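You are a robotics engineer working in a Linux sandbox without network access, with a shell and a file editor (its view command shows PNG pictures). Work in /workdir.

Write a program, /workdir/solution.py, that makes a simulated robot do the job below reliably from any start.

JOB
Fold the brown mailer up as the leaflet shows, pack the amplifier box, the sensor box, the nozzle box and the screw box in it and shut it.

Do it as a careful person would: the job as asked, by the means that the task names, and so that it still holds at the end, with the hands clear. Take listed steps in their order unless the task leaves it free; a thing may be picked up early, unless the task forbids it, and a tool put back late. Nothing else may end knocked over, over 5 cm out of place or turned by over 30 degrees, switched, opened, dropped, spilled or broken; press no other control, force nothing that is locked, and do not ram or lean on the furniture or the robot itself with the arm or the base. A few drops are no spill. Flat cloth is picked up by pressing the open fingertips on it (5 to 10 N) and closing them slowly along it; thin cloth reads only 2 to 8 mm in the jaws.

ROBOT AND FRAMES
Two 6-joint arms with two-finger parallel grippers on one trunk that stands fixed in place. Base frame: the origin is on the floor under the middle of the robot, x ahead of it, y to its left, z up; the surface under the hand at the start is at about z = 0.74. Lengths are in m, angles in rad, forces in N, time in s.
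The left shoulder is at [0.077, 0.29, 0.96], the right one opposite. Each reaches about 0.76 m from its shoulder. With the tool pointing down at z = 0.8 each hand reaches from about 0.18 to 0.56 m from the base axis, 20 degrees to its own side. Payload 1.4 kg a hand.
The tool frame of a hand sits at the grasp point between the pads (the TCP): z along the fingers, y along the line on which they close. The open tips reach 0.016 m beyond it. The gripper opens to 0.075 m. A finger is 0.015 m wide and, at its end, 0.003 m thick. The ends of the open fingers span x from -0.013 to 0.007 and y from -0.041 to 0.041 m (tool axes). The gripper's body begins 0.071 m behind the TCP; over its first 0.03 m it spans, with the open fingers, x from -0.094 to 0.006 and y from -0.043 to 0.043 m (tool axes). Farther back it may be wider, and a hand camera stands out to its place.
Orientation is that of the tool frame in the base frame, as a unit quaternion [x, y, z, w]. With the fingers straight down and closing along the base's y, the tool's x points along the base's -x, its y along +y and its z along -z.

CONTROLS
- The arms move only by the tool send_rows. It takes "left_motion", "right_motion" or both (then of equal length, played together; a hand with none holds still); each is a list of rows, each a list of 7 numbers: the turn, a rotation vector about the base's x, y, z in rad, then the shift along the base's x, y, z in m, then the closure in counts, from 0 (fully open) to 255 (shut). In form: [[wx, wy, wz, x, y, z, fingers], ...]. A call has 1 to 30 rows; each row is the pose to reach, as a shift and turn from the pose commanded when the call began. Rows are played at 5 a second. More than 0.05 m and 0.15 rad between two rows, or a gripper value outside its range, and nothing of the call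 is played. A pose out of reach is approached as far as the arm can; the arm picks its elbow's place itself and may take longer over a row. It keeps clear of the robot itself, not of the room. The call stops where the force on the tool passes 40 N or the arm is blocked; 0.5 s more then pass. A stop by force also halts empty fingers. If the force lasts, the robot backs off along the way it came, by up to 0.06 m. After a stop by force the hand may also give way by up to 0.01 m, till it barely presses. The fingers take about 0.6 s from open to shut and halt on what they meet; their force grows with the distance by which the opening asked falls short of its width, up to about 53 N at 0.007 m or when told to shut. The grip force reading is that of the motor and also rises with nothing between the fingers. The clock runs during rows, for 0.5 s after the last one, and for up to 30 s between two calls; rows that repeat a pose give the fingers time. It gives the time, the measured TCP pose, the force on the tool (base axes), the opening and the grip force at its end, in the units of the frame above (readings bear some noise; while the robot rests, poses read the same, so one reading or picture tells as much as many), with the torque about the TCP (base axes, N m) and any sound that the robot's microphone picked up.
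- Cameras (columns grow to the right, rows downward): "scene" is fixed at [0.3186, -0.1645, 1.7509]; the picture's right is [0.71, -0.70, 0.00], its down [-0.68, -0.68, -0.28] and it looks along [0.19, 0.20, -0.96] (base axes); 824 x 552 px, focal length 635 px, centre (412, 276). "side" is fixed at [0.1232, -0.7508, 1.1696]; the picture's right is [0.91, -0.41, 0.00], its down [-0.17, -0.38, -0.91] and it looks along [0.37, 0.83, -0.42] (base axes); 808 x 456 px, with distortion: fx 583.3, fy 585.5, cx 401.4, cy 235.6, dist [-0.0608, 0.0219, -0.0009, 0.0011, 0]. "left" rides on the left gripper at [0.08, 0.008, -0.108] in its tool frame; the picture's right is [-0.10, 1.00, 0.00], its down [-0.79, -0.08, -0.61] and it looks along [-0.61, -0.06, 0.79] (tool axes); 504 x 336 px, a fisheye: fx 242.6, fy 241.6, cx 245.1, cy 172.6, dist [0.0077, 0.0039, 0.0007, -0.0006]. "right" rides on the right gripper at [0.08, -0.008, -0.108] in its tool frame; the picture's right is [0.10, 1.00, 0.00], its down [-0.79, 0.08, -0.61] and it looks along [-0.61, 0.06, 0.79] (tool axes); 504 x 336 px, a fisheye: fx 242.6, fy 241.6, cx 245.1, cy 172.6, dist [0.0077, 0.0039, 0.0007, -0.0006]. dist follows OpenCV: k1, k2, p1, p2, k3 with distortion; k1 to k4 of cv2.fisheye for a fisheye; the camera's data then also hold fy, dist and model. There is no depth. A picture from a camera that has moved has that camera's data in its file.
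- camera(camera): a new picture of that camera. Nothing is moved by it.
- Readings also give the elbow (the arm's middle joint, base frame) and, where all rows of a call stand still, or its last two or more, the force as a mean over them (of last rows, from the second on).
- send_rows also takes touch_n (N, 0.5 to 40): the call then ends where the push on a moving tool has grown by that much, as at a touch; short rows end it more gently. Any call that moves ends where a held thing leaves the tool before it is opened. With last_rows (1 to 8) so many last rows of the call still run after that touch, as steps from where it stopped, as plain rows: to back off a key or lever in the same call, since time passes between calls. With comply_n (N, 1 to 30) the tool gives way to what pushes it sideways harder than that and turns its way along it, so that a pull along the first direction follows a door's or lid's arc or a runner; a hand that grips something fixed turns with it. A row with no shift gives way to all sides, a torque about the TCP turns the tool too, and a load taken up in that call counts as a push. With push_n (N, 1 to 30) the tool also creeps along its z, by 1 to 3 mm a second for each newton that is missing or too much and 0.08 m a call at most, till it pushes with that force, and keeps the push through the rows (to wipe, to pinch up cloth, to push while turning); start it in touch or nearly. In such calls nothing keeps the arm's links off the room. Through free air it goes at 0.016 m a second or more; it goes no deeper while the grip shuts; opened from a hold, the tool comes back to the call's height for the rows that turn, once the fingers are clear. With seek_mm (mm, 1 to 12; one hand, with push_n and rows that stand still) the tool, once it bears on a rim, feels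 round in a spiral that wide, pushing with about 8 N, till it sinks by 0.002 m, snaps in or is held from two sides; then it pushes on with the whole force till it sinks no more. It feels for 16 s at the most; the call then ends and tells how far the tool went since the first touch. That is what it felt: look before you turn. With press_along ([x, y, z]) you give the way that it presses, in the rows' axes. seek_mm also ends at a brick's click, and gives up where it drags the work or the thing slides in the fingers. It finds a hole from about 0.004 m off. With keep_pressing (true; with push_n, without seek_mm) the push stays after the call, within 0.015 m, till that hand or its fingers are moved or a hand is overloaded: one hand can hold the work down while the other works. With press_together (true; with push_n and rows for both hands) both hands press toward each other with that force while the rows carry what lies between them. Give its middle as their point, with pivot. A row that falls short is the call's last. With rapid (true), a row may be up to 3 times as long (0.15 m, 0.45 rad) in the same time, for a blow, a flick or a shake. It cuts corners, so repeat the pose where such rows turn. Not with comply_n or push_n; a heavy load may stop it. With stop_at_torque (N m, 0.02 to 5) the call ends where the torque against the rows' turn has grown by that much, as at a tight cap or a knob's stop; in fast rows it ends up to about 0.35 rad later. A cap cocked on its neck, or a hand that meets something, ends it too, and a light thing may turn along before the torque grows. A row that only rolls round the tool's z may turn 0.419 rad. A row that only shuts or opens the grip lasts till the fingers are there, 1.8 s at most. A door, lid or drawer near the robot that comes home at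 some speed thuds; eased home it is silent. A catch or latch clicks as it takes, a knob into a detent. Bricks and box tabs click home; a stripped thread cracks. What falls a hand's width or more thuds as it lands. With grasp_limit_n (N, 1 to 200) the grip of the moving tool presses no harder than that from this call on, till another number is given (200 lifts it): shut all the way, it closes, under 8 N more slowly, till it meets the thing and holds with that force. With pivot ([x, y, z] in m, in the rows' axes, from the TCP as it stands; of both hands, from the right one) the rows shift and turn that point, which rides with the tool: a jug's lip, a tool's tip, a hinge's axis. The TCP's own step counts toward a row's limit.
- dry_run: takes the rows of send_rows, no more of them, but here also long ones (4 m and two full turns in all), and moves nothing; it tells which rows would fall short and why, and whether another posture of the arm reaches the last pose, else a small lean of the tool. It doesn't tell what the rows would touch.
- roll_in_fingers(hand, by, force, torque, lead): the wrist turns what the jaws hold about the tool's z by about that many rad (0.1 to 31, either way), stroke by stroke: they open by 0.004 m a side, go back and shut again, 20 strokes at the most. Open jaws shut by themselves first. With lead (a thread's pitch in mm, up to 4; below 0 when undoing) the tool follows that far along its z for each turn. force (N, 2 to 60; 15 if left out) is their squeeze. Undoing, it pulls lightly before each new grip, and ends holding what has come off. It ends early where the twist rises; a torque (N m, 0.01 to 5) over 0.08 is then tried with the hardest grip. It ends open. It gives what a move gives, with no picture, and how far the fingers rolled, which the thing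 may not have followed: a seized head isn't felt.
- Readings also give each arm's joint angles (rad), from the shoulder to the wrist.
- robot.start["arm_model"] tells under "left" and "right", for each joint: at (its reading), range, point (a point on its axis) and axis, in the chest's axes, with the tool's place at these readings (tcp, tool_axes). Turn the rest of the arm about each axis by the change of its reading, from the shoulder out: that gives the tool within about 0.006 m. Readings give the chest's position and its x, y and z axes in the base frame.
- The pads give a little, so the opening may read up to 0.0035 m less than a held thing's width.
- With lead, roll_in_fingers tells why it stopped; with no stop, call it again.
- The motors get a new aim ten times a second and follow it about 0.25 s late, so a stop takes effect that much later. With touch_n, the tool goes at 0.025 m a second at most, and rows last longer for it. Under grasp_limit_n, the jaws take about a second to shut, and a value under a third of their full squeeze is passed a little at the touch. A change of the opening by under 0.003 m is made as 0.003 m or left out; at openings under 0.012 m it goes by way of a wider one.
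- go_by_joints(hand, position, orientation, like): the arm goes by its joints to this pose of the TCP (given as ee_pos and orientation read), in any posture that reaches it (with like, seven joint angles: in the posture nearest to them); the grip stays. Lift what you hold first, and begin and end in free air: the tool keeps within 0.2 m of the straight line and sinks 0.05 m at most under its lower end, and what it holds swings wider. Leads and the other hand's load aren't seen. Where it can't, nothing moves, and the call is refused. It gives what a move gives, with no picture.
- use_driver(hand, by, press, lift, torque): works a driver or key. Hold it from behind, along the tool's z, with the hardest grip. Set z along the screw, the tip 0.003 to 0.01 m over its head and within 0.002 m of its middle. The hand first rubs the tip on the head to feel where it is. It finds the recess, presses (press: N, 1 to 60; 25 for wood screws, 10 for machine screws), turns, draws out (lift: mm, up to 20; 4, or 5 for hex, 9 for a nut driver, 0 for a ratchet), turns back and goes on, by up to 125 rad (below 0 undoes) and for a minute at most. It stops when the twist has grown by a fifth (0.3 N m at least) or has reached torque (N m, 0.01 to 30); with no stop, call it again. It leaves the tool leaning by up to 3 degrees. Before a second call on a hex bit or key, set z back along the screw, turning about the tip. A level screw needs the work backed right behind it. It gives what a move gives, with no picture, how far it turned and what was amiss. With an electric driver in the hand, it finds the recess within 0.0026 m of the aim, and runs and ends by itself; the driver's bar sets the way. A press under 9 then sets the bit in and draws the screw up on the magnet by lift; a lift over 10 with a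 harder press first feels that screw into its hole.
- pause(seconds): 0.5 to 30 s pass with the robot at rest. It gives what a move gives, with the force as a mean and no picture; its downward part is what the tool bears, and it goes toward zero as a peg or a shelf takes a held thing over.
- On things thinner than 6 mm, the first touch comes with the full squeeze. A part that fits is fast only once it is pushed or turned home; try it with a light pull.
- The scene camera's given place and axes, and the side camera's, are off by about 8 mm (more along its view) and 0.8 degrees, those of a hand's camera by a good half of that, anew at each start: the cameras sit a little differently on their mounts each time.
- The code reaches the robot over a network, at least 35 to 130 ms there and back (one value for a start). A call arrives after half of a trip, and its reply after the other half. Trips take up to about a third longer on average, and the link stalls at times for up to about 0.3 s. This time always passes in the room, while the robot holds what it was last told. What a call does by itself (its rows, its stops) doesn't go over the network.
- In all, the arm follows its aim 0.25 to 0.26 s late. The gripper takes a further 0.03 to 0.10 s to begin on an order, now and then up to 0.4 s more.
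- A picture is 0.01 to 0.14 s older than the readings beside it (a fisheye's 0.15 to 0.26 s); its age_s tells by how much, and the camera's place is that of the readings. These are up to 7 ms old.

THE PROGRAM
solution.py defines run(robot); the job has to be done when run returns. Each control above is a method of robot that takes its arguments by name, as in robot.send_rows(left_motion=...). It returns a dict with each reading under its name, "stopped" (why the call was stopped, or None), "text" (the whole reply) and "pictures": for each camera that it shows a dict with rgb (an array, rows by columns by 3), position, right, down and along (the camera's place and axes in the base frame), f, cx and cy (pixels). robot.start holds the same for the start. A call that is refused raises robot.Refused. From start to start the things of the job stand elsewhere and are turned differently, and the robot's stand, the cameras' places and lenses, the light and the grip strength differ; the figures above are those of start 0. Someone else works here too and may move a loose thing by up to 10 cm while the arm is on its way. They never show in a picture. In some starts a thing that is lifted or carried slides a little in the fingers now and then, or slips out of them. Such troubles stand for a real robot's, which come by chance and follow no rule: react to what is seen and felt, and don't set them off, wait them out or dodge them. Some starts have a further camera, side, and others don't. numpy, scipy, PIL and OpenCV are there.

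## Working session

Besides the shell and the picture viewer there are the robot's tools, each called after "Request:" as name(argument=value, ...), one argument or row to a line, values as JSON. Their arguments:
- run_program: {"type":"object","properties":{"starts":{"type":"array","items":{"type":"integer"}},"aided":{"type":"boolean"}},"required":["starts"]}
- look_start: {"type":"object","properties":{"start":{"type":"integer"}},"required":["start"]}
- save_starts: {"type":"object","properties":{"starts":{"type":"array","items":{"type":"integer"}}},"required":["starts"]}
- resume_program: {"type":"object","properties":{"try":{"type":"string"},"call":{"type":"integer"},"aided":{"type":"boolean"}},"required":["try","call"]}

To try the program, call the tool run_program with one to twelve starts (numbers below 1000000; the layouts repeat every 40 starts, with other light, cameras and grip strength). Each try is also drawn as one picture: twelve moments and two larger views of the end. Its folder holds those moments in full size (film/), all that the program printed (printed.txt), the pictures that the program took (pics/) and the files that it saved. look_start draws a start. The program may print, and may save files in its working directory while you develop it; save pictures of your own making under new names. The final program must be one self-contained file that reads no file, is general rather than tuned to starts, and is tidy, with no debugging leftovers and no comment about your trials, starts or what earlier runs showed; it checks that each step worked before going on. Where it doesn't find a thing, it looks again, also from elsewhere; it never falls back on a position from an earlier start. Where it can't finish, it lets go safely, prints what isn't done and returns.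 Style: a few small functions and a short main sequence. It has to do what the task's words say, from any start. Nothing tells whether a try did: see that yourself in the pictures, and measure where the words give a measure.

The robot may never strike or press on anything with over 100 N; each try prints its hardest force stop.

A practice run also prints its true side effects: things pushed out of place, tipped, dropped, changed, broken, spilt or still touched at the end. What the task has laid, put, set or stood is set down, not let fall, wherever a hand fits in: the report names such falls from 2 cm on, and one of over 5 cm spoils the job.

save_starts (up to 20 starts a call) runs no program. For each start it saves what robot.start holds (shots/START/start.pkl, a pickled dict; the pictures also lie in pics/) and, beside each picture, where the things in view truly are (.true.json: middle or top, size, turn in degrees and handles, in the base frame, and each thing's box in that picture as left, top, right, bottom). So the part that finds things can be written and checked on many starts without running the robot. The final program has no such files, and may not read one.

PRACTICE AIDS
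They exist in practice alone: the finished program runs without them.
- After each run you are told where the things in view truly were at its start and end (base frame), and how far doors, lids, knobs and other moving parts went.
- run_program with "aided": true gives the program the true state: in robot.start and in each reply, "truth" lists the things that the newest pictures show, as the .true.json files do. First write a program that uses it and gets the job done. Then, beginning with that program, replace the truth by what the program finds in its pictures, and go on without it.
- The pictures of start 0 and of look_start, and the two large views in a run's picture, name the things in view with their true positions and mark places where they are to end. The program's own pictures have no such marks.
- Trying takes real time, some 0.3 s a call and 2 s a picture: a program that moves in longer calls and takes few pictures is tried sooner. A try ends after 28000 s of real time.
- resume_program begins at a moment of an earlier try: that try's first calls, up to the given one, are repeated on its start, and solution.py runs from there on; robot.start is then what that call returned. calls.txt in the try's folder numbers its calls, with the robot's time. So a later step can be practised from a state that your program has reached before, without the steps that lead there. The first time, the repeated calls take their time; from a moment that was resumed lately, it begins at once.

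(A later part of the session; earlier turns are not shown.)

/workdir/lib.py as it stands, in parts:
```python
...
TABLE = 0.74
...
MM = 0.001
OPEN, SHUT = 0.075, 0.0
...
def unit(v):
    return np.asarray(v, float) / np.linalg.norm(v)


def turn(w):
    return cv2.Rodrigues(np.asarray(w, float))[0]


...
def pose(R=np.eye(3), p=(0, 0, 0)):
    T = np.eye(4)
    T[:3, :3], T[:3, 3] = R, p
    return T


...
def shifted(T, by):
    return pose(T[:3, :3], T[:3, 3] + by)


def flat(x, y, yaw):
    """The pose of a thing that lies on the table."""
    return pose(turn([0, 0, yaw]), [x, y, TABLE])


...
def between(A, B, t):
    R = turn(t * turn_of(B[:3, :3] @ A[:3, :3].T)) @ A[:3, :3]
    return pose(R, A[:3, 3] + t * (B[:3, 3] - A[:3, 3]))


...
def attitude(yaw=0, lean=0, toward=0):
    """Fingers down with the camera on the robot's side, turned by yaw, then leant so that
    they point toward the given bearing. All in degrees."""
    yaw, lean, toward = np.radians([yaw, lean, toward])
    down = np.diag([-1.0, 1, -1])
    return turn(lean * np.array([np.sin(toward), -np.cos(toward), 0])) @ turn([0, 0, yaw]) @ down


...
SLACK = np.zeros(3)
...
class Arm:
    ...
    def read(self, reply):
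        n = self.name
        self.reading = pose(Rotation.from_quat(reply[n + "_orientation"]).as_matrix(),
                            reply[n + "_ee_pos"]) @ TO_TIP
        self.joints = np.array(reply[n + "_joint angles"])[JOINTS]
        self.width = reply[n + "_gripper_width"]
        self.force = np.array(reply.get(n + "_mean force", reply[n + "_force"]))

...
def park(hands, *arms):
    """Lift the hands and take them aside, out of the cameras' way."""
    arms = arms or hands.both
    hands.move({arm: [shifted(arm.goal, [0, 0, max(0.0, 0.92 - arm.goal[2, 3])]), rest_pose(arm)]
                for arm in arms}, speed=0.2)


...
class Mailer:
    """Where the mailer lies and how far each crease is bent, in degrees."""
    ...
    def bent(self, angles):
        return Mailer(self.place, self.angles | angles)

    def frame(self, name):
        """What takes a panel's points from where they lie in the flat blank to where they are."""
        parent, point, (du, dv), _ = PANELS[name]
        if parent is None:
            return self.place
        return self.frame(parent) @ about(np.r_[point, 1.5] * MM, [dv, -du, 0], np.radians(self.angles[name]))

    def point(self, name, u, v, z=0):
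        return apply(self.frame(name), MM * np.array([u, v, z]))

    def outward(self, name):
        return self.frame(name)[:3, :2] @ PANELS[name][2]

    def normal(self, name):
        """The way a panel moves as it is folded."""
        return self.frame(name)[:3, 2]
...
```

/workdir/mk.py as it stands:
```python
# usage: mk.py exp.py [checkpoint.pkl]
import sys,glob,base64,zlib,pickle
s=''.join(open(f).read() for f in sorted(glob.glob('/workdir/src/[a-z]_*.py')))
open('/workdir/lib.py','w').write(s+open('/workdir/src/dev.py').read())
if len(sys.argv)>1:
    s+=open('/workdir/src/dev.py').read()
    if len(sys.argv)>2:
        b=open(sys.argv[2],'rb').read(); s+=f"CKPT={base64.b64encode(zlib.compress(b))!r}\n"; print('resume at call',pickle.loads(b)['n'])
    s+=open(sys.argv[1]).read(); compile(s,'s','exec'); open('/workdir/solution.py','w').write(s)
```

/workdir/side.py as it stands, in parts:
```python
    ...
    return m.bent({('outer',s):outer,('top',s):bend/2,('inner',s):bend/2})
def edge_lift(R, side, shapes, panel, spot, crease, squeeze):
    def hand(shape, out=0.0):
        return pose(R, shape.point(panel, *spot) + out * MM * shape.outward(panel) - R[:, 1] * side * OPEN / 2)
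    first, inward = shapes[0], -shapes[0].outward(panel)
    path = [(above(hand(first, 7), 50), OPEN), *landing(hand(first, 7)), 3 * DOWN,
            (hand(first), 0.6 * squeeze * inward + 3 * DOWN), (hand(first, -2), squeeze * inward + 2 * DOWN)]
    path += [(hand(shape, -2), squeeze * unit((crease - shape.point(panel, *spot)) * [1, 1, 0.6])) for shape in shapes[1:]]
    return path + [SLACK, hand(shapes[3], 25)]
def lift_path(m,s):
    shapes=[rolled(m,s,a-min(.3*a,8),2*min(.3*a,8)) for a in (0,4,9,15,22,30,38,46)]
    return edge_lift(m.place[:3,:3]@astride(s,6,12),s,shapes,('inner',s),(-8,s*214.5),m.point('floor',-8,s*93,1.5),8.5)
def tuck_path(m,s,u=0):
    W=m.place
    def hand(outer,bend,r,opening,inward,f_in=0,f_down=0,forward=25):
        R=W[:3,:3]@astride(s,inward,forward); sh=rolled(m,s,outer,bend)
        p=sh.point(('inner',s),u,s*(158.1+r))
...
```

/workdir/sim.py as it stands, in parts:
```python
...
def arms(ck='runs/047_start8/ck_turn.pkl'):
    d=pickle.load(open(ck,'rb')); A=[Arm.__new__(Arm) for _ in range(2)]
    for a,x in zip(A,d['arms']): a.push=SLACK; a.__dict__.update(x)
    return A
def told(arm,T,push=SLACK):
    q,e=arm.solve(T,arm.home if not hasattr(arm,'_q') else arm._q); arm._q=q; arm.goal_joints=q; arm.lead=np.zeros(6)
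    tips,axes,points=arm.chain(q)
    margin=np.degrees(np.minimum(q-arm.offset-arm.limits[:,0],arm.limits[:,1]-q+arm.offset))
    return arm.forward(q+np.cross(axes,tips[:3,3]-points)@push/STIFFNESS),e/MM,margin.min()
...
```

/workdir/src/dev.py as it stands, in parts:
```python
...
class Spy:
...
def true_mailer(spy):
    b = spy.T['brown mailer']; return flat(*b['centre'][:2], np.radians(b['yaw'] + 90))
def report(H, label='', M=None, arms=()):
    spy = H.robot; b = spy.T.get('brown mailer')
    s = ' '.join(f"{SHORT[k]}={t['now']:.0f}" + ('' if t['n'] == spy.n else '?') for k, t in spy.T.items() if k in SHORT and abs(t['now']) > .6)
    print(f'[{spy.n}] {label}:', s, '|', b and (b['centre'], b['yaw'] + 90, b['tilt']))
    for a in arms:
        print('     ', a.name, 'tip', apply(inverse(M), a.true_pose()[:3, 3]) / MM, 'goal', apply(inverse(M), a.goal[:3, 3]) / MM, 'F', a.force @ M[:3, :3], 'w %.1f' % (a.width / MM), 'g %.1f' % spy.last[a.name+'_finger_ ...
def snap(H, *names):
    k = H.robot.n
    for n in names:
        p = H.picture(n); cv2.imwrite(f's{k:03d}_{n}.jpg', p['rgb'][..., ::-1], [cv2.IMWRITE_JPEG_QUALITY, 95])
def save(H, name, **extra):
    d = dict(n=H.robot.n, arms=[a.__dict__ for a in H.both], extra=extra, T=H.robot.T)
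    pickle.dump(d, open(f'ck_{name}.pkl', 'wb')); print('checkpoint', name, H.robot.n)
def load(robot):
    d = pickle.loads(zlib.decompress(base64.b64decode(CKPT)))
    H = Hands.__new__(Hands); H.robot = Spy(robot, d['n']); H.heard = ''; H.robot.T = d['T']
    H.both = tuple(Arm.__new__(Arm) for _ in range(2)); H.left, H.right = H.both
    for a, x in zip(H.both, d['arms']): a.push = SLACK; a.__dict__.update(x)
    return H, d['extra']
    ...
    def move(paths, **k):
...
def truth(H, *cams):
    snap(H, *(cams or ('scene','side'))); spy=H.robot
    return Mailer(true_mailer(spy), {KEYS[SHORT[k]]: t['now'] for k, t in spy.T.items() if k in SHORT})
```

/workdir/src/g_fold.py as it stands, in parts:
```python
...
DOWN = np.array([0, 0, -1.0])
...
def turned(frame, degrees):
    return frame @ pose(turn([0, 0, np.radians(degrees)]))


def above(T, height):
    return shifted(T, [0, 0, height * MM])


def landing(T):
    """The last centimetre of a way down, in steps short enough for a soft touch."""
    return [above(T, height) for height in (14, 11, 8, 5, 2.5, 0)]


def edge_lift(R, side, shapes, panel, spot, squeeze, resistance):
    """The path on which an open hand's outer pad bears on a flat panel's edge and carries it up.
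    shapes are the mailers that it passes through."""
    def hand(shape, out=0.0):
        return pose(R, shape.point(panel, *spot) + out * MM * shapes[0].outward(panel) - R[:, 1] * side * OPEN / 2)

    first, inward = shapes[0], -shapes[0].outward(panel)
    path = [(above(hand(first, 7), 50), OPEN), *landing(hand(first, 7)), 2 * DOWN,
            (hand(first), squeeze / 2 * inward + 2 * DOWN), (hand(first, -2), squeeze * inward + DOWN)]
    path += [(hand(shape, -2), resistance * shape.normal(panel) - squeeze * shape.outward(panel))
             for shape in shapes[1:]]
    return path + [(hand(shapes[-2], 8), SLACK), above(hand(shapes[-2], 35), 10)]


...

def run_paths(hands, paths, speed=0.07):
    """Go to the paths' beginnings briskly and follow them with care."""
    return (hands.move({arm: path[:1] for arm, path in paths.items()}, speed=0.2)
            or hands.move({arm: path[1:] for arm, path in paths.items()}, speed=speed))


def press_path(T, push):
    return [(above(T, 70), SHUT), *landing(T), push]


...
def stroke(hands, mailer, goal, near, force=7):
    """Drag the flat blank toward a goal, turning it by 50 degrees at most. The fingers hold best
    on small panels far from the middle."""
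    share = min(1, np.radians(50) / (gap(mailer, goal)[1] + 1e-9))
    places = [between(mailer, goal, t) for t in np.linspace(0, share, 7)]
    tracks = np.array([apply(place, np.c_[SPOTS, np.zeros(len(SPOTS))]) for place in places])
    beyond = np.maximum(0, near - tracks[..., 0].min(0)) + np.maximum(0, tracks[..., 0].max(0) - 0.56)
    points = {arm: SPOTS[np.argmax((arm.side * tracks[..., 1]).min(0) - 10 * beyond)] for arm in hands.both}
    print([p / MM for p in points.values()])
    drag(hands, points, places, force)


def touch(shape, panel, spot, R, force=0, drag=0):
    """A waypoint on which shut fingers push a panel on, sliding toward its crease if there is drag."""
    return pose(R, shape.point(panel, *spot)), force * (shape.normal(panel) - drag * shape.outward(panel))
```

Request:
resume_program(
  try="060_start8",
  call=93,
  aided=true,
)

```text
start 8: the program ran to its end; ended at 244 s after 29 calls; force stops 0; side effects: none; picture: runs/061_start8/film.png
truly, at the start (base frame, m): brown mailer middle [0.401, 0.007, 0.741], turned -88.0 degrees; amplifier box middle [0.462, 0.265, 0.749], turned 133.0 degrees; brown mailer inside top [0.405, 0.007, 0.743], turned -88.0 degrees; sensor box middle [0.324, 0.325, 0.749], turned 123.0 degrees; nozzle box middle [0.532, -0.334, 0.749], turned -128.0 degrees; screw box middle [0.513, -0.239, 0.749], turned -66.0 degrees; brown mailer left front ear middle [0.315, 0.118, 0.741], turned to -0.0 degrees (shut 90.0, open 0.0); brown mailer left wall top middle [0.396, 0.162, 0.741], turned to 0.0 degrees (shut 90.0, open 0.0); brown mailer left inner wall middle [0.395, 0.194, 0.741], turned to 0.0 degrees (shut 90.0, open 0.0); brown mailer left outer wall middle [0.397, 0.13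, 0.741], turned to -0.0 degrees (shut 90.0, open 0.0); brown mailer front wall middle [0.318, 0.005, 0.741], turned to 0.0 degrees (shut 90.0, open 0.0); brown mailer left back ear middle [0.479, 0.123, 0.741], turned to 0.0 degrees (shut 90.0, open 0.0); brown mailer back wall middle [0.484, 0.01, 0.741], turned to -0.0 degrees (shut 90.0, open 0.0); blue t-shirt middle [0.478, -0.602, 0.73], its own corners (two of the hem, then the upper outer ends) [[0.555, -0.418, 0.722], [0.627, -0.493, 0.722], [0.454, -0.602, 0.733], [0.508, -0.618, 0.729]], the middle of its top edge [0.684, -0.715, 0.732], 29% lying open; brown mailer right front ear middle [0.322, -0.109, 0.741], turned to -0.0 degrees (shut 90.0, open 0.0); brown mailer left lid wing middle [0.562, 0.115, 0.741], turned to 0.0 degrees (shut 90.0, open 0.0)
truly, at the end (base frame, m): brown mailer middle [0.425, 0.029, 0.741], turned -180.0 degrees; amplifier box middle [0.46, 0.215, 0.749], turned 146.0 degrees; brown mailer inside top [0.425, 0.025, 0.743], turned -180.0 degrees; sensor box middle [0.324, 0.325, 0.749], turned 123.0 degrees; nozzle box middle [0.532, -0.334, 0.749], turned -128.0 degrees; screw box middle [0.513, -0.239, 0.749], turned -66.0 degrees; blue t-shirt middle [0.478, -0.602, 0.73], its own corners (two of the hem, then the upper outer ends) [[0.555, -0.418, 0.722], [0.627, -0.493, 0.722], [0.454, -0.602, 0.733], [0.508, -0.618, 0.729]], the middle of its top edge [0.684, -0.715, 0.732], 29% lying open; brown mailer right front ear middle [0.311, 0.11, 0.742], turned to 0.2 degrees (shut 90.0, open 0.0); brown mailer front wall middle [0.425, 0.111, 0.742], turned to 0.8 degrees (shut 90.0, open 0.0); brown mailer right lid wing middle [0.322, -0.028, 0.852], turned to 0.1 degrees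 (shut 90.0, open 0.0); spare lead coupler middle [0.238, 0.848, 0.807], turned 0.0 degrees; brown mailer right back ear middle [0.318, -0.044, 0.767], turned to -41.6 degrees (shut 90.0, open 0.0)
truly, parts that move: brown mailer left front ear turns from 90 (shut) to 0 (open) degrees: -0 at the start, -0 to 1 on the way, 1 at the end; brown mailer left wall top turns from 90 (shut) to 0 (open) degrees: 0 at the start, -0.1 to 0.3 on the way, 0.2 at the end; brown mailer left inner wall turns from 90 (shut) to 0 (open) degrees: 0 at the start, 0 to 0.1 on the way, 0.1 at the end; brown mailer left outer wall turns from 90 (shut) to 0 (open) degrees: -0 at the start, -0 to 0.9 on the way, 0.5 at the end; brown mailer front wall turns from 90 (shut) to 0 (open) degrees: 0 at the start, 0 to 0.9 on the way, 0.8 at the end; brown mailer left back ear turns from 90 (shut) to 0 (open) degrees: 0 at the start, -74.9 to 0.3 on the way, -41.6 at the end; brown mailer back wall turns from 90 (shut) to 0 (open) degrees: -0 at the start, -0 to 161.3 on the way, 83.7 at the end; brown mailer right front ear turns from 90 (shut) to 0 (open) degrees: -0 at the start, -0 to 0.3 on the way, 0.2 at the end
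[99] lifted: Lo=1 F=1 Lbe=-42? B=82 lid=9 Rbe=-42 flap=-5 | ([0.422, 0.042, 0.803], 269.0, 3)
[103] propped: Lfe=1 F=1 Lbe=-42? B=84 lid=10 Rbe=-42? flap=-5 | ([0.426, 0.031, 0.741], 270.0, 0)
      left tip [28.4 96.4  4.6] goal [30.  96.   2.9] F [ 5.6  2.7 -2.2] w 0.0 g 39.3 rot 0.8
[106] held: Lfe=1 F=1 Lbe=-42 B=84 lid=10 Rbe=-42 flap=-5? | ([0.426, 0.031, 0.741], 270.0, 0)
      left tip [28.5 96.4  4.9] goal [30.  96.   2.9] F [ 4.8  1.5 -2.3] w 0.0 g 38.8 rot 0.7
      right tip [-19.6 -39.6   1.1] goal [-14. -40.   4.] F [ 0.6 -1.  19. ] w 0.0 g 36.1 rot 1.3
[108] fold: Lfe=1 F=1 Lbe=-42 B=84 lid=10 Rbe=-42 flap=-5? | ([0.426, 0.031, 0.741], 270.0, 0)
      left tip [11.2 -4.9 11.6] goal [26.  -7.1 38.5] F [ 4.8 -0.6 -3. ] w 0.0 g 39.5 rot 3.7
      right tip [-19.1 -40.6   0.7] goal [-14. -40.   4.] F [ 0.1  0.6 19. ] w 0.0 g 36.0 rot 1.3
[112] flat: Lfe=1 F=1 Lbe=-42 B=84 lid=10 Rbe=-42? flap=-5? | ([0.425, 0.03, 0.741], -90.0, 0)
      left tip [ 8.4 -6.7 -3.8] goal [ 26.  -20.8  31.1] F [-1.8  3.  13.9] w 0.0 g 39.8 rot 5.3
[114] flat: Lfe=1 F=1 Lbe=-42 B=84 lid=10 Rbe=-42? flap=-5? | ([0.425, 0.029, 0.741], -90.0, 0)
      left tip [ 8.4 -6.7 -3.8] goal [ 26.  -20.8  31.1] F [-1.8  3.  13.9] w 0.0 g 39.2 rot 5.3
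[116] flat: Lfe=1 F=1 Lbe=-42 B=84 lid=10 Rbe=-42? flap=-5? | ([0.425, 0.029, 0.741], -90.0, 0)
      left tip [ 8.4 -6.7 -3.8] goal [ 26.  -20.8  31.1] F [-1.8  3.  13.9] w 0.0 g 39.0 rot 5.3
[118] flat: Lfe=1 F=1 Lbe=-42 B=84 lid=10 Rbe=-42? flap=-5? | ([0.425, 0.029, 0.741], -90.0, 0)
      left tip [ 8.4 -6.7 -3.8] goal [ 26.  -20.8  31.1] F [-1.8  3.  13.9] w 0.0 g 39.3 rot 5.3
[122] done: Lfe=1? F=1 Lbe=-42? B=84? lid=10? Rbe=-42 flap=-5? | ([0.425, 0.029, 0.741], -90.0, 0)
checkpoint F 122
```

```bash
cd /workdir; python3 - <<'E'
s=open('src/g_fold.py').read()
a=s.index('def edge_lift'); b=s.index('def run_paths')
new='''def edge_lift(R, side, shapes, panel, spot, crease, squeeze):
    """The path on which an open hand's outer pad bears on a flat panel's edge and carries it up.
    shapes are the mailers that it passes through."""
    def hand(shape, out=0.0):
        return pose(R, shape.point(panel, *spot) + out * MM * shape.outward(panel) - R[:, 1] * side * OPEN / 2)

    first, inward = shapes[0], -shapes[0].outward(panel)
    path = [(above(hand(first, 7), 50), OPEN), *landing(hand(first, 7)), 3 * DOWN,
            (hand(first), 0.6 * squeeze * inward + 3 * DOWN), (hand(first, -2), squeeze * inward + 2 * DOWN)]
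    path += [(hand(shape, -2), squeeze * unit((crease - shape.point(panel, *spot)) * [1, 1, 0.6]))
             for shape in shapes[1:]]
    return path + [SLACK, hand(shapes[3], 25)]


'''
s=s[:a]+new+s[b:]
s=s.replace("    print([p / MM for p in points.values()])\n","")
s+='''

def back_off(T, by):
    return T @ pose(p=[0, 0, -by * MM])


# ---------------------------------------------------------------- back and front wall, lid to one side

RISE = [(50, 60, 7, 0), (70, 60, 7, 0), (90, 58, 7.5, 0), (110, 48, 8, 0.2), (130, 35, 8, 0.45)]
FLATTEN = [(140, 27, 13, 0.45), (147, 22, 22, 0.45)]
EASE = [(138, 27, 6, 0.45), (125, 35, 2, 0.45), (105, 45, 0, 0), (80, 55, 0, 0), (55, 58, 0, 0)]


def lid_and_front_hand(hands, mailer):
    return (hands.left, hands.right) if mailer.place[1, 0] > 0 else (hands.right, hands.left)


def facing(mailer, yaw, lean, toward):
    """A hand's attitude, counted from the mailer's axis that points away from the robot."""
    return turned(mailer.place, -90 * np.sign(mailer.place[1, 0]))[:3, :3] @ attitude(yaw, lean, toward)


def inward(mailer, arm, lean):
    return facing(mailer, 0, lean, -90 * arm.side)


def wall_arc(mailer, arm, wall, spot, rows):
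    return [touch(mailer.bent({wall: angle}), wall, spot, inward(mailer, arm, lean), force, drag)
            for angle, lean, force, drag in rows]


def flatten_wall(hands, mailer, arm, wall, spot):
    """Press a wall down and keep it there till its crease has set."""
    hands.move({arm: wall_arc(mailer, arm, wall, spot, FLATTEN)}, speed=0.04)
    hands.robot.pause(seconds=20)
    dbg(hands, 'flat')
    hands.move({arm: wall_arc(mailer, arm, wall, spot, EASE)}, speed=0.07)
    hands.move({arm: [back_off(arm.goal, 60), shifted(back_off(arm.goal, 60), [0, 0.12 * arm.side, 0])]}, speed=0.15)


def swing_lid(hands, mailer, arm):
    """Raise the tuck flap's edge off the table, take the flap and swing the lid and back wall up by it."""
    shapes = [mailer.bent({"back": min(0.3 * a, 5), "lid": a - min(0.3 * a, 5), "flap": min(0.3 * a, 7)})
              for a in (0, 3, 7, 12, 18, 24, 30, 36, 40)]
    path = edge_lift(inward(mailer, arm, 7), arm.side, shapes, "flap", (270, 0), mailer.point("back", 54, 0, 1.5), 10.5)
    run_paths(hands, {arm: path[:10]})
    hands.move({arm: path[10:]}, speed=0.1)
    dbg(hands, 'lifted')
    R = inward(mailer, arm, 60)
    ready, under = (pose(R, mailer.point("floor", u, 0, 6) - arm.side * R[:, 1] * 0.0275) for u in (290, 242))
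    hands.move({arm: [(above(ready, 45), 0.055), above(ready, 15)]})
    hands.move({arm: [ready, under]}, speed=0.04)

    def swung(back, lid, force=1):
        shape = mailer.bent({"back": back, "lid": lid})
        return (pose(inward(mailer, arm, max(18, 90 - back - lid)), shape.point("flap", 237, 0, 1.5)),
                force * (3 * shape.normal("flap") + 2 * shape.outward("flap")))

    hands.move({arm: [(swung(8, 12)[0], 0.015), SHUT, swung(10, 14, 0), swung(25, 15), swung(45, 15), swung(75, 12)]}, speed=0.1)
    dbg(hands, 'swung')
    hands.move({arm: [swung(45, 12, 0), 0.05, back_off(swung(45, 12)[0], 70)]})


def fold_back(hands, mailer):
    arm, holder = lid_and_front_hand(hands, mailer)
    u = mailer.place[:3, 0]
    R = inward(mailer, holder, 58)
    run_paths(hands, {holder: press_path(pose(R, mailer.point("floor", -10, 0, 4)), 15 * DOWN + 5 * u)})
    swing_lid(hands, mailer, arm)
    dbg(hands, 'let go')
    hands.move({arm: [(wall_arc(mailer, arm, "back", (304, 0), [(25, 50, 0, 0)])[0][0], SHUT),
                      *wall_arc(mailer, arm, "back", (224, 0), [(10, 60, 0, 0)]),
                      *wall_arc(mailer, arm, "back", (109, 0), [(28, 60, 0, 0)])]}, speed=0.15)
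    hands.move({arm: wall_arc(mailer, arm, "back", (104, 0), RISE + [(138, 30, 15, 0.45)])})
    dbg(hands, '138')
    shape = mailer.bent({"back": 138})
    hands.move({holder: [SLACK, back_off(holder.goal, 90),
                         *[touch(shape.bent({"lid": a}), "lid", (207, 0), R, 0) for a in (10,)],
                         *[touch(shape.bent({"lid": a}), "lid", (207, 0), R, 0)[0] for a in (-15,)],
                         (touch(shape.bent({"lid": -40}), "lid", (207, 0), R, 0)[0], -2.5 * shape.bent({"lid": -40}).normal("lid"))]})
    hands.robot.pause(seconds=10)
    dbg(hands, 'lid back')
    hands.move({holder: [(back_off(holder.goal, 170), SLACK)]})
    flatten_wall(hands, mailer, arm, "back", (104, 0))
    park(hands)
'''
open('src/g_fold.py','w').write(s)
E
cat >> src/dev.py <<'E'
def dbg(H,label,cams=('side',)):
    snap(H,*cams); report(H,label,true_mailer(H.robot),[a for a in H.both if np.linalg.norm(a.push)>0])
E
cat > exp.py <<'E'
def run(robot):
    H,X=load(robot); L,R=H.both; cam=X['cam']; m=Mailer(X['M'])
    fold_back(H,m); m=truth(H); report(H,'done')
    save(H,'B',M=m.place,cam=cam)
E
python3 mk.py exp.py runs/036_start8/ck_A.pkl
```

```text
resume at call 63
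```

Request:
resume_program(
  try="036_start8",
  call=63,
  aided=true,
)

```text
start 8: the program ran to its end; ended at 182 s after 27 calls; force stops 0; side effects: none; picture: runs/062_start8/film.png
truly, at the start (base frame, m): brown mailer middle [0.401, 0.007, 0.741], turned -88.0 degrees; amplifier box middle [0.462, 0.265, 0.749], turned 133.0 degrees; brown mailer inside top [0.405, 0.007, 0.743], turned -88.0 degrees; sensor box middle [0.324, 0.325, 0.749], turned 123.0 degrees; nozzle box middle [0.532, -0.334, 0.749], turned -128.0 degrees; screw box middle [0.513, -0.239, 0.749], turned -66.0 degrees; brown mailer left front ear middle [0.315, 0.118, 0.741], turned to -0.0 degrees (shut 90.0, open 0.0); brown mailer left wall top middle [0.396, 0.162, 0.741], turned to 0.0 degrees (shut 90.0, open 0.0); brown mailer left inner wall middle [0.395, 0.194, 0.741], turned to 0.0 degrees (shut 90.0, open 0.0); brown mailer left outer wall middle [0.397, 0.13, 0.741], turned to -0.0 degrees (shut 90.0, open 0.0); brown mailer front wall middle [0.318, 0.005, 0.741], turned to 0.0 degrees (shut 90.0, open 0.0); brown mailer left back ear middle [0.479, 0.123, 0.741], turned to 0.0 degrees (shut 90.0, open 0.0); brown mailer back wall middle [0.484, 0.01, 0.741], turned to -0.0 degrees (shut 90.0, open 0.0); blue t-shirt middle [0.478, -0.602, 0.73], its own corners (two of the hem, then the upper outer ends) [[0.555, -0.418, 0.722], [0.627, -0.493, 0.722], [0.454, -0.602, 0.733], [0.508, -0.618, 0.729]], the middle of its top edge [0.684, -0.715, 0.732], 29% lying open; brown mailer right front ear middle [0.322, -0.109, 0.741], turned to -0.0 degrees (shut 90.0, open 0.0); brown mailer left lid wing middle [0.562, 0.115, 0.741], turned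 to 0.0 degrees (shut 90.0, open 0.0)
truly, at the end (base frame, m): brown mailer middle [0.43, 0.064, 0.741], turned -179.0 degrees; amplifier box middle [0.468, 0.269, 0.749], turned 144.0 degrees; brown mailer inside top [0.43, 0.06, 0.743], turned -179.0 degrees; sensor box middle [0.324, 0.325, 0.749], turned 123.0 degrees; nozzle box middle [0.532, -0.334, 0.749], turned -128.0 degrees; screw box middle [0.514, -0.238, 0.749], turned -66.0 degrees; brown mailer right front ear middle [0.316, 0.145, 0.742], turned to 0.4 degrees (shut 90.0, open 0.0); blue t-shirt middle [0.478, -0.602, 0.73], its own corners (two of the hem, then the upper outer ends) [[0.555, -0.418, 0.722], [0.627, -0.493, 0.722], [0.454, -0.602, 0.733], [0.508, -0.618, 0.729]], the middle of its top edge [0.684, -0.715, 0.732], 29% lying open; brown mailer front wall middle [0.429, 0.147, 0.742], turned to 0.8 degrees (shut 90.0, open 0.0); brown mailer right inner wall middle [0.243, 0.062, 0.742], turned to -0.0 degrees (shut 90.0, open 0.0); brown mailer right wall top middle [0.275, 0.063, 0.742], turned to -0.0 degrees (shut 90.0, open 0.0); brown mailer right outer wall middle [0.307, 0.063, 0.742], turned to 0.0 degrees (shut 90.0, open 0.0); spare lead coupler middle [0.238, 0.848, 0.807], turned 0.0 degrees
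truly, parts that move: brown mailer left front ear turns from 90 (shut) to 0 (open) degrees: -0 at the start, -0 to 0.4 on the way, 0.3 at the end; brown mailer left wall top turns from 90 (shut) to 0 (open) degrees: 0 at the start, -0.1 to 0 on the way, -0.1 at the end; brown mailer left inner wall turns from 90 (shut) to 0 (open) degrees: 0 at the start, 0 to 0 on the way, 0 at the end; brown mailer left outer wall turns from 90 (shut) to 0 (open) degrees: -0 at the start, -0 to 0.5 on the way, 0 at the end; brown mailer front wall turns from 90 (shut) to 0 (open) degrees: 0 at the start, 0 to 0.9 on the way, 0.8 at the end; brown mailer left back ear turns from 90 (shut) to 0 (open) degrees: 0 at the start, -77.4 to 0.3 on the way, -44.2 at the end; brown mailer back wall turns from 90 (shut) to 0 (open) degrees: -0 at the start, -0 to 162.1 on the way, 95.4 at the end; brown mailer right front ear turns from 90 (shut) to 0 (open) degrees: -0 at the start, -0 to 0.4 on the way, 0.4 at the end
[69] lifted: lid=7 | ([0.432, 0.063, 0.741], 269.0, 0)
      left tip [-7.9 -5.8 -4.3] goal [-8.  -4.2  4. ] F [-3.9  1.  13.3] w 0.0 g 38.6 rot 1.1
[73] swung: F=1 B=72 lid=17 flap=-14 | ([0.431, 0.06, 0.742], 269.0, 0)
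      left tip [-7.8 -5.9 -3.9] goal [-11.   -3.3   4. ] F [-3.2  0.2 13.4] w 0.0 g 39.2 rot 1.1
      right tip [ 76.2  -2.1 180.2] goal [ 74.5  -1.7 182.4] F [  9.  -12.5  -7.4] w 2.1 g 51.2 rot 0.9
[75] let go: F=1 B=29 lid=17? | ([0.431, 0.06, 0.741], 269.0, 0)
      left tip [-7.7 -5.4 -3.8] goal [-11.   -3.3   4. ] F [-3.2 -0.9 14.1] w 0.0 g 39.3 rot 1.1
[78] 138: F=1 Lbe=-6 B=138 lid=4 Rbe=-6 | ([0.431, 0.061, 0.741], -89.0, 0)
      left tip [-6.9 -5.7 -4.3] goal [-10.1  -2.9   4. ] F [-2.3 -0.9 12.9] w 0.0 g 38.7 rot 1.0
      right tip [20.5 -7.8 25.7] goal [17.7 -3.3 36.1] F [ 5.1 -0.1 13.8] w 0.0 g 38.3 rot 0.9
[81] lid back: F=1 Lbe=-11 B=141 lid=-47 Rbe=-11 flap=-1 | ([0.431, 0.061, 0.741], -89.0, 0)
      left tip [ -2.9  -5.7 127.7] goal [ -1.   -3.  134.6] F [-2.7  1.2 -3.7] w 0.0 g 39.3 rot 1.1
      right tip [18.4 -8.2 23.8] goal [17.7 -3.3 36.1] F [ 4.6 -2.8 14. ] w 0.0 g 37.9 rot 0.9
[85] flat: F=1 Lbe=-77 B=162 lid=-24 Rbe=-77 flap=-1 | ([0.431, 0.061, 0.741], -89.0, 0)
      right tip [16.9 -8.8 19.2] goal [12.7 -3.3 30. ] F [ 5.9 -2.4 23.1] w 0.0 g 37.8 rot 1.5
[90] done: F=1 Lbe=-44? B=95? lid=-23? Rbe=-44? flap=-1? | ([0.43, 0.064, 0.741], -89.0, 0)
checkpoint B 90
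```

```bash
cd /workdir
python3 - <<'E'
s=open('src/g_fold.py').read()
s=s.replace("(110, 48, 8, 0.2), (130, 35, 8, 0.45)]","(110, 54, 8, 0.2), (130, 46, 8, 0.45)]")
s+='''

def fold_front(hands, mailer, look):
    lifter, arm = lid_and_front_hand(hands, mailer)
    spot = lambda r: (-54 - r, -30 * lifter.side)
    slope = 90 - mailer.angles["back"] - mailer.angles["lid"]
    grip = pose(turn(mailer.place[:3, 1] * np.radians(slope)) @ facing(mailer, 0, 10, 0), mailer.point("flap", 240, 0, 1.5))
    hands.move({lifter: [(above(back_off(grip, 50), 20), OPEN)],
                arm: [(wall_arc(mailer, arm, "front", spot(110), [(25, 60, 0, 0)])[0][0], SHUT)]}, speed=0.2)
    hands.move({lifter: [grip, SHUT, grip, above(grip, 70)]})
    dbg(hands, 'lifted')
    hands.move({arm: wall_arc(mailer, arm, "front", spot(80), [(4, 60, 0, 0)])
                + wall_arc(mailer, arm, "front", spot(30), [(10, 60, 0, 0)])}, speed=0.08)
    hands.move({lifter: [above(grip, 4), 0.03, OPEN, back_off(grip, 60)]})
    dbg(hands, 'propped')
    hold = pose(turn(mailer.place[:3, 1] * np.radians(6)) @ facing(mailer, 0, 25, 0), mailer.point("floor", -3, 10 * lifter.side, 4))
    hands.move({lifter: [(above(hold, 230), SHUT), above(hold, 30)]})
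    hands.move({lifter: [above(hold, 24), above(hold, 20), above(hold, 17), *landing(hold), 17 * DOWN]}, speed=0.07)
    dbg(hands, 'held')
    mailer = look(mailer)
    hands.move({arm: wall_arc(mailer, arm, "front", spot(46), [(15, 60, 3, 0), (25, 60, 6, 0), (37, 60, 7, 0)] + RISE)}, speed=0.07)
    dbg(hands, '130')
    hands.move({lifter: [SLACK, above(lifter.goal, 230)]})
    flatten_wall(hands, mailer, arm, "front", spot(51))
    park(hands)


def turn_upright(hands, mailer, place):
    """Lift the mailer by its tuck flap and set it down at this place."""
    arm = lid_and_front_hand(hands, mailer)[0]

    def grip(share):
        shape = Mailer(between(mailer.place, place, share), mailer.angles)
        return shape.frame("flap") @ pose(turn([0, np.pi / 2, 0]) @ attitude(-90 * arm.side, 25, -90 * arm.side),
                                          MM * np.array([238, 30 * arm.side, 1.5]))

    hands.move({arm: [(above(back_off(grip(0), 50), 20), OPEN)]}, speed=0.2)
    hands.move({arm: [grip(0), SHUT, grip(0), *[above(grip(share), 55) for share in (0, 0.33, 0.66, 1)],
                      above(grip(1), 3), 0.03, OPEN, back_off(grip(1), 70)]})
    park(hands)
'''
open('src/g_fold.py','w').write(s)
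E
cat > exp.py <<'E'
def run(robot):
    H,X=load(robot); L,R=H.both; cam=X['cam']; m=Mailer(X['M'],{'back':95,'lid':-23})
    look=lambda m: Mailer(truth(H).place,m.angles)
    fold_front(H,m,look); m=truth(H); report(H,'done')
    save(H,'F',M=m.place,cam=cam)
    turn_upright(H,m.bent({'flap':0}),flat(.40,0,0)); m=truth(H); report(H,'turned')
    save(H,'turn',M=m.place,cam=cam)
E
python3 mk.py exp.py runs/062_start8/ck_B.pkl; python3 - <<'E'
from sim import *
m=Mailer(flat(.43,.064,-np.pi/2),{'back':95,'lid':-23})
for s in (-1,):
    G=m.frame("flap") @ pose(turn([0, np.pi / 2, 0]) @ attitude(-90 * s, 25, -90 * s), MM * np.array([238, 30 * s, 1.5])); print(np.round(G,2).tolist())
    slope=18; print(np.round(turn(m.place[:3, 1] * np.radians(slope)) @ facing(m, 0, 10, 0),2).tolist(), m.outward('flap').round(2).tolist())
E
```

```text
resume at call 90
[[-0.91, 0.0, 0.42, 0.4], [0.13, 0.95, 0.28, -0.02], [-0.4, 0.31, -0.86, 0.92], [0.0, 0.0, 0.0, 1.0]]
[[-0.98, 0.0, 0.17], [0.05, 0.95, 0.3], [-0.17, 0.31, -0.94]] [0.0, -0.31, 0.95]
```

```bash
cd /workdir; python3 - <<'E'
from sim import *
L,R=arms()
m=Mailer(flat(.43,.064,-np.pi/2),{'back':95,'lid':-23}); place=flat(.40,0,0)
for tilt in (0,9,18):
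  for lean in (25,40):
    out=[]
    if hasattr(R,'_q'): del R._q
    for sh in (0,.33,.66,1):
        shape=Mailer(between(m.place,place,sh),m.angles)
        G=above(shape.frame("flap") @ pose(turn([0, np.radians(90-tilt), 0]) @ attitude(90, lean, 90), MM * np.array([238, -30, 1.5])),50)
        out.append(told(R,G)[1:])
    print(tilt,lean,np.round(out).tolist(),G[:3,2].round(2).tolist())
E
```

```text
0 25 [[0.0, 43.0], [0.0, 33.0], [1.0, 1.0], [28.0, 1.0]] [-0.28, 0.42, -0.86]
0 40 [[0.0, 61.0], [0.0, 59.0], [0.0, 34.0], [14.0, 1.0]] [-0.24, 0.64, -0.73]
9 25 [[0.0, 34.0], [0.0, 32.0], [0.0, 12.0], [16.0, 1.0]] [-0.14, 0.42, -0.9]
9 40 [[0.0, 52.0], [0.0, 58.0], [0.0, 41.0], [3.0, 1.0]] [-0.12, 0.64, -0.76]
18 25 [[0.0, 24.0], [0.0, 31.0], [0.0, 22.0], [4.0, 1.0]] [0.0, 0.42, -0.91]
18 40 [[0.0, 44.0], [0.0, 56.0], [0.0, 48.0], [0.0, 18.0]] [0.0, 0.64, -0.77]
```

```bash
cd /workdir; python3 - <<'E'
from sim import *
L,R=arms()
for A,Bp in (((.43,.064),(.40,0)),((.45,.0),(.44,.07)),((.41,.1),(.44,-.07))):
 m=Mailer(flat(*A,-np.pi/2),{'back':95,'lid':-23}); place=flat(*Bp,0)
 for tilt in (0,8):
  for lean in (50,60,70,80):
    out=[]
    if hasattr(R,'_q'): del R._q
    for sh in (0,.33,.66,1):
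        shape=Mailer(between(m.place,place,sh),m.angles)
        G=above(shape.frame("flap") @ pose(turn([0, np.radians(90-tilt), 0]) @ attitude(90, lean, 90), MM * np.array([240, -45, 1.5])),50)
        out.append(told(R,G)[1:])
    print(tilt,lean,np.round(out).astype(int).tolist(),G[:3,2].round(2).tolist())
E
```

```text
0 50 [[0, 57], [0, 58], [0, 46], [5, 1]] [-0.2, 0.77, -0.61]
0 60 [[0, 49], [0, 46], [0, 42], [0, 9]] [-0.15, 0.87, -0.48]
0 70 [[0, 41], [0, 36], [0, 39], [0, 17]] [-0.11, 0.94, -0.33]
0 80 [[0, 34], [0, 27], [0, 39], [0, 9]] [-0.05, 0.98, -0.17]
8 50 [[0, 58], [0, 60], [0, 52], [0, 9]] [-0.11, 0.77, -0.63]
8 60 [[0, 49], [0, 47], [0, 47], [0, 24]] [-0.09, 0.87, -0.49]
8 70 [[0, 40], [0, 36], [0, 43], [0, 19]] [-0.06, 0.94, -0.34]
8 80 [[0, 32], [0, 27], [0, 41], [0, 10]] [-0.03, 0.98, -0.17]
0 50 [[0, 50], [0, 62], [0, 47], [38, 14]] [-0.2, 0.77, -0.61]
0 60 [[0, 41], [0, 50], [0, 43], [19, 1]] [-0.15, 0.87, -0.48]
0 70 [[0, 33], [0, 39], [0, 41], [0, 19]] [-0.11, 0.94, -0.33]
0 80 [[0, 25], [0, 30], [0, 41], [0, 14]] [-0.05, 0.98, -0.17]
8 50 [[0, 55], [0, 63], [0, 53], [26, 1]] [-0.11, 0.77, -0.63]
8 60 [[0, 45], [0, 50], [0, 48], [1, 12]] [-0.09, 0.87, -0.49]
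8 70 [[0, 36], [0, 39], [0, 45], [0, 22]] [-0.06, 0.94, -0.34]
8 80 [[0, 27], [0, 30], [0, 43], [0, 16]] [-0.03, 0.98, -0.17]
0 50 [[0, 59], [0, 59], [0, 43], [17, 1]] [-0.2, 0.77, -0.61]
0 60 [[0, 48], [0, 46], [0, 38], [11, 1]] [-0.15, 0.87, -0.48]
0 70 [[0, 38], [0, 36], [0, 34], [5, 1]] [-0.11, 0.94, -0.33]
0 80 [[0, 28], [0, 27], [0, 33], [1, 1]] [-0.05, 0.98, -0.17]
8 50 [[0, 54], [0, 60], [0, 48], [9, 1]] [-0.11, 0.77, -0.63]
8 60 [[0, 44], [0, 47], [0, 43], [4, 1]] [-0.09, 0.87, -0.49]
8 70 [[0, 35], [0, 36], [0, 38], [0, 2]] [-0.06, 0.94, -0.34]
8 80 [[0, 27], [0, 27], [0, 35], [0, 7]] [-0.03, 0.98, -0.17]
```

```bash
cd /workdir; python3 - <<'E'
s=open('src/g_fold.py').read()
s=s.replace('''pose(turn([0, np.pi / 2, 0]) @ attitude(-90 * arm.side, 25, -90 * arm.side),
                                          MM * np.array([238, 30 * arm.side, 1.5]))''','''pose(turn([0, np.radians(87), 0]) @ attitude(-90 * arm.side, 67, -90 * arm.side),
                                          MM * np.array([243, 40 * arm.side, 1.5]))''')
s=s.replace("hands.move({arm: [(above(back_off(grip(0), 50), 20), OPEN)]}, speed=0.2)\n    hands.move({arm: [grip(0),","hands.move({arm: [(above(back_off(grip(0), 30), 50), OPEN)]}, speed=0.2)\n    hands.move({arm: [grip(0),")
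s=s.replace("OPEN, back_off(grip(1), 70)]})","OPEN, above(back_off(grip(1), 60), 40)]})")
open('src/g_fold.py','w').write(s)
E
python3 mk.py exp.py runs/062_start8/ck_B.pkl
```

```text
resume at call 90
```

Request:
resume_program(
  try="062_start8",
  call=90,
  aided=true,
)

```text
start 8: the program ran to its end; ended at 258 s after 28 calls; force stops 0; side effects: none; picture: runs/063_start8/film.png
truly, at the start (base frame, m): brown mailer middle [0.401, 0.007, 0.741], turned -88.0 degrees; amplifier box middle [0.462, 0.265, 0.749], turned 133.0 degrees; brown mailer inside top [0.405, 0.007, 0.743], turned -88.0 degrees; sensor box middle [0.324, 0.325, 0.749], turned 123.0 degrees; nozzle box middle [0.532, -0.334, 0.749], turned -128.0 degrees; screw box middle [0.513, -0.239, 0.749], turned -66.0 degrees; brown mailer left front ear middle [0.315, 0.118, 0.741], turned to -0.0 degrees (shut 90.0, open 0.0); brown mailer left wall top middle [0.396, 0.162, 0.741], turned to 0.0 degrees (shut 90.0, open 0.0); brown mailer left inner wall middle [0.395, 0.194, 0.741], turned to 0.0 degrees (shut 90.0, open 0.0); brown mailer left outer wall middle [0.397, 0.13, 0.741], turned to -0.0 degrees (shut 90.0, open 0.0); brown mailer front wall middle [0.318, 0.005, 0.741], turned to 0.0 degrees (shut 90.0, open 0.0); brown mailer left back ear middle [0.479, 0.123, 0.741], turned to 0.0 degrees (shut 90.0, open 0.0); brown mailer back wall middle [0.484, 0.01, 0.741], turned to -0.0 degrees (shut 90.0, open 0.0); blue t-shirt middle [0.478, -0.602, 0.73], its own corners (two of the hem, then the upper outer ends) [[0.555, -0.418, 0.722], [0.627, -0.493, 0.722], [0.454, -0.602, 0.733], [0.508, -0.618, 0.729]], the middle of its top edge [0.684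, -0.715, 0.732], 29% lying open; brown mailer right front ear middle [0.322, -0.109, 0.741], turned to -0.0 degrees (shut 90.0, open 0.0); brown mailer left lid wing middle [0.562, 0.115, 0.741], turned to 0.0 degrees (shut 90.0, open 0.0)
truly, at the end (base frame, m): brown mailer middle [0.418, -0.005, 0.744], turned -91.0 degrees; amplifier box middle [0.465, 0.228, 0.749], turned 144.0 degrees; brown mailer inside top [0.422, -0.005, 0.746], turned -91.0 degrees; sensor box middle [0.324, 0.325, 0.749], turned 123.0 degrees; nozzle box middle [0.532, -0.334, 0.749], turned -128.0 degrees; screw box middle [0.514, -0.238, 0.749], turned -66.0 degrees; brown mailer left inner wall middle [0.42, 0.181, 0.756], turned to 2.1 degrees (shut 90.0, open 0.0); brown mailer right inner wall middle [0.415, -0.192, 0.742], turned to -0.0 degrees (shut 90.0, open 0.0); blue t-shirt middle [0.478, -0.602, 0.73], its own corners (two of the hem, then the upper outer ends) [[0.555, -0.418, 0.722], [0.627, -0.493, 0.722], [0.454, -0.602, 0.733], [0.508, -0.618, 0.729]], the middle of its top edge [0.684, -0.715, 0.732], 29% lying open; brown mailer right front ear middle [0.35, -0.118, 0.766], turned to 0.3 degrees (shut 90.0, open 0.0); brown mailer left front ear middle [0.353, 0.109, 0.772], turned to 0.3 degrees (shut 90.0, open 0.0); brown mailer left wall top middle [0.42, 0.15, 0.751], turned to 2.4 degrees (shut 90.0, open 0.0); brown mailer right wall top middle [0.416, -0.16, 0.742], turned to 0.1 degrees (shut 90.0, open 0.0); brown mailer left outer wall middle [0.419, 0.117, 0.749], turned to 2.4 degrees (shut 90.0, open 0.0); brown mailer right outer wall middle [0.416, -0.127, 0.741], turned to 1.7 degrees (shut 90.0, open 0.0); brown mailer right lid wing middle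 [0.489, -0.112, 0.849], turned to 0.1 degrees (shut 90.0, open 0.0)
truly, parts that move: brown mailer left front ear turns from 90 (shut) to 0 (open) degrees: -0 at the start, -0 to 0.4 on the way, 0.3 at the end; brown mailer left wall top turns from 90 (shut) to 0 (open) degrees: 0 at the start, -0.1 to 2.4 on the way, 2.4 at the end; brown mailer left inner wall turns from 90 (shut) to 0 (open) degrees: 0 at the start, 0 to 2.1 on the way, 2.1 at the end; brown mailer left outer wall turns from 90 (shut) to 0 (open) degrees: -0 at the start, -0 to 2.4 on the way, 2.4 at the end; brown mailer front wall turns from 90 (shut) to 0 (open) degrees: 0 at the start, 0 to 118.7 on the way, 63 at the end; brown mailer left back ear turns from 90 (shut) to 0 (open) degrees: 0 at the start, -77.4 to 0.3 on the way, -44 at the end; brown mailer back wall turns from 90 (shut) to 0 (open) degrees: -0 at the start, -0 to 162.1 on the way, 91.1 at the end; brown mailer right front ear turns from 90 (shut) to 0 (open) degrees: -0 at the start, -0 to 0.4 on the way, 0.3 at the end
[93] lifted: F=1 Lbe=-44? B=83 lid=-24 Rbe=-44 flap=-1 | ([0.431, 0.055, 0.797], -90.0, 14)
[96] propped: F=1 Lbe=-44? B=93 lid=-21 Rbe=-44? | ([0.432, 0.051, 0.75], 270.0, 9)
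[99] held: F=24 Lbe=-44 B=92 Ro=1 lid=-21 Rbe=-44 | ([0.432, 0.051, 0.741], -90.0, 0)
      right tip [-14.1 -16.6  -0.1] goal [-15.8 -12.1   4. ] F [ 2.  -1.9 19.4] w 0.0 g 39.4 rot 0.8
[103] 130: F=119 Lbe=-44 B=92 Ro=1 lid=-21 Rbe=-44 | ([0.432, 0.051, 0.741], 270.0, 0)
      left tip [-35.7  22.3  33.9] goal [-25.6  30.   37.7] F [-7.9 -1.5  6.7] w 0.0 g 39.3 rot 2.8
      right tip [-13.9 -16.3  -0.1] goal [-15.8 -12.1   4. ] F [ 1.1 -2.  20.3] w 0.0 g 39.1 rot 0.8
[107] flat: F=63 Lbe=-44 B=91 lid=-21 Rbe=-44? | ([0.424, -0.004, 0.742], 261.0, 0)
      left tip [-82.6   5.2  -7. ] goal [-72.2  27.   30.5] F [-3.9 -5.7 16.3] w 0.0 g 39.8 rot 5.5
[112] done: F=63? Lbe=-44? B=91? lid=-21 Rbe=-44 | ([0.424, -0.004, 0.741], 261.0, 0)
checkpoint F 112
[118] turned: Lt=2 Li=2 Lo=2 F=63? Lbe=-44? B=91? Ro=2 lid=-22? Rbe=-44? | ([0.418, -0.005, 0.744], -1.0, 2)
checkpoint turn 118
```

```bash
cd /workdir; python3 - <<'E'
s=open('src/g_fold.py').read()
s=s.replace('''    hold = pose(turn(mailer.place[:3, 1] * np.radians(6)) @ facing(mailer, 0, 25, 0), mailer.point("floor", -3, 10 * lifter.side, 4))
''','''    mailer = look(mailer)
    hold = pose(facing(mailer, 0, 25, 0), mailer.point("floor", 9, 10 * lifter.side, 4))
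''')
s=s.replace('''(37, 60, 7, 0)] + RISE)}, speed=0.07)''','''(37, 60, 7, 0)] + RISE + [(139, 44, 13, 0.45)])}, speed=0.07)''')
open('src/g_fold.py','w').write(s)
E
cat > exp.py <<'E'
def shift_box(H,arm,name,x,y):
    b=H.robot.T[name]; yaw=(b['yaw']+90)%180-90
    G=pose(attitude(yaw,10,0),[*b['centre'][:2],TABLE+.005]); P=pose(attitude(0,10,0),[x,y,TABLE+.006])
    H.move({arm:[(above(G,80),OPEN),above(G,15)]}); H.move({arm:[G]},speed=.04); H.move({arm:[.02,above(G,60),above(P,60),above(P,10)]},grasp_limit_n=15)
    H.move({arm:[P,.05,above(P,80)]},speed=.05,grasp_limit_n=200); park(H,arm)
def run(robot):
    H,X=load(robot); L,R=H.both; cam=X['cam']; m=Mailer(X['M'],{'back':95,'lid':-23})
    look=lambda m: Mailer(truth(H).place,m.angles)
    truth(H); shift_box(H,L,'amplifier box',.42,.40); shift_box(H,R,'screw box',.42,-.33)
    fold_front(H,m,look); m=truth(H); report(H,'done')
    save(H,'F',M=m.place,cam=cam)
    turn_upright(H,m.bent({'flap':0}),flat(.39,0,0)); m=truth(H); report(H,'turned')
    save(H,'turn',M=m.place,cam=cam)
E
python3 mk.py exp.py runs/062_start8/ck_B.pkl
```

```text
resume at call 90
```

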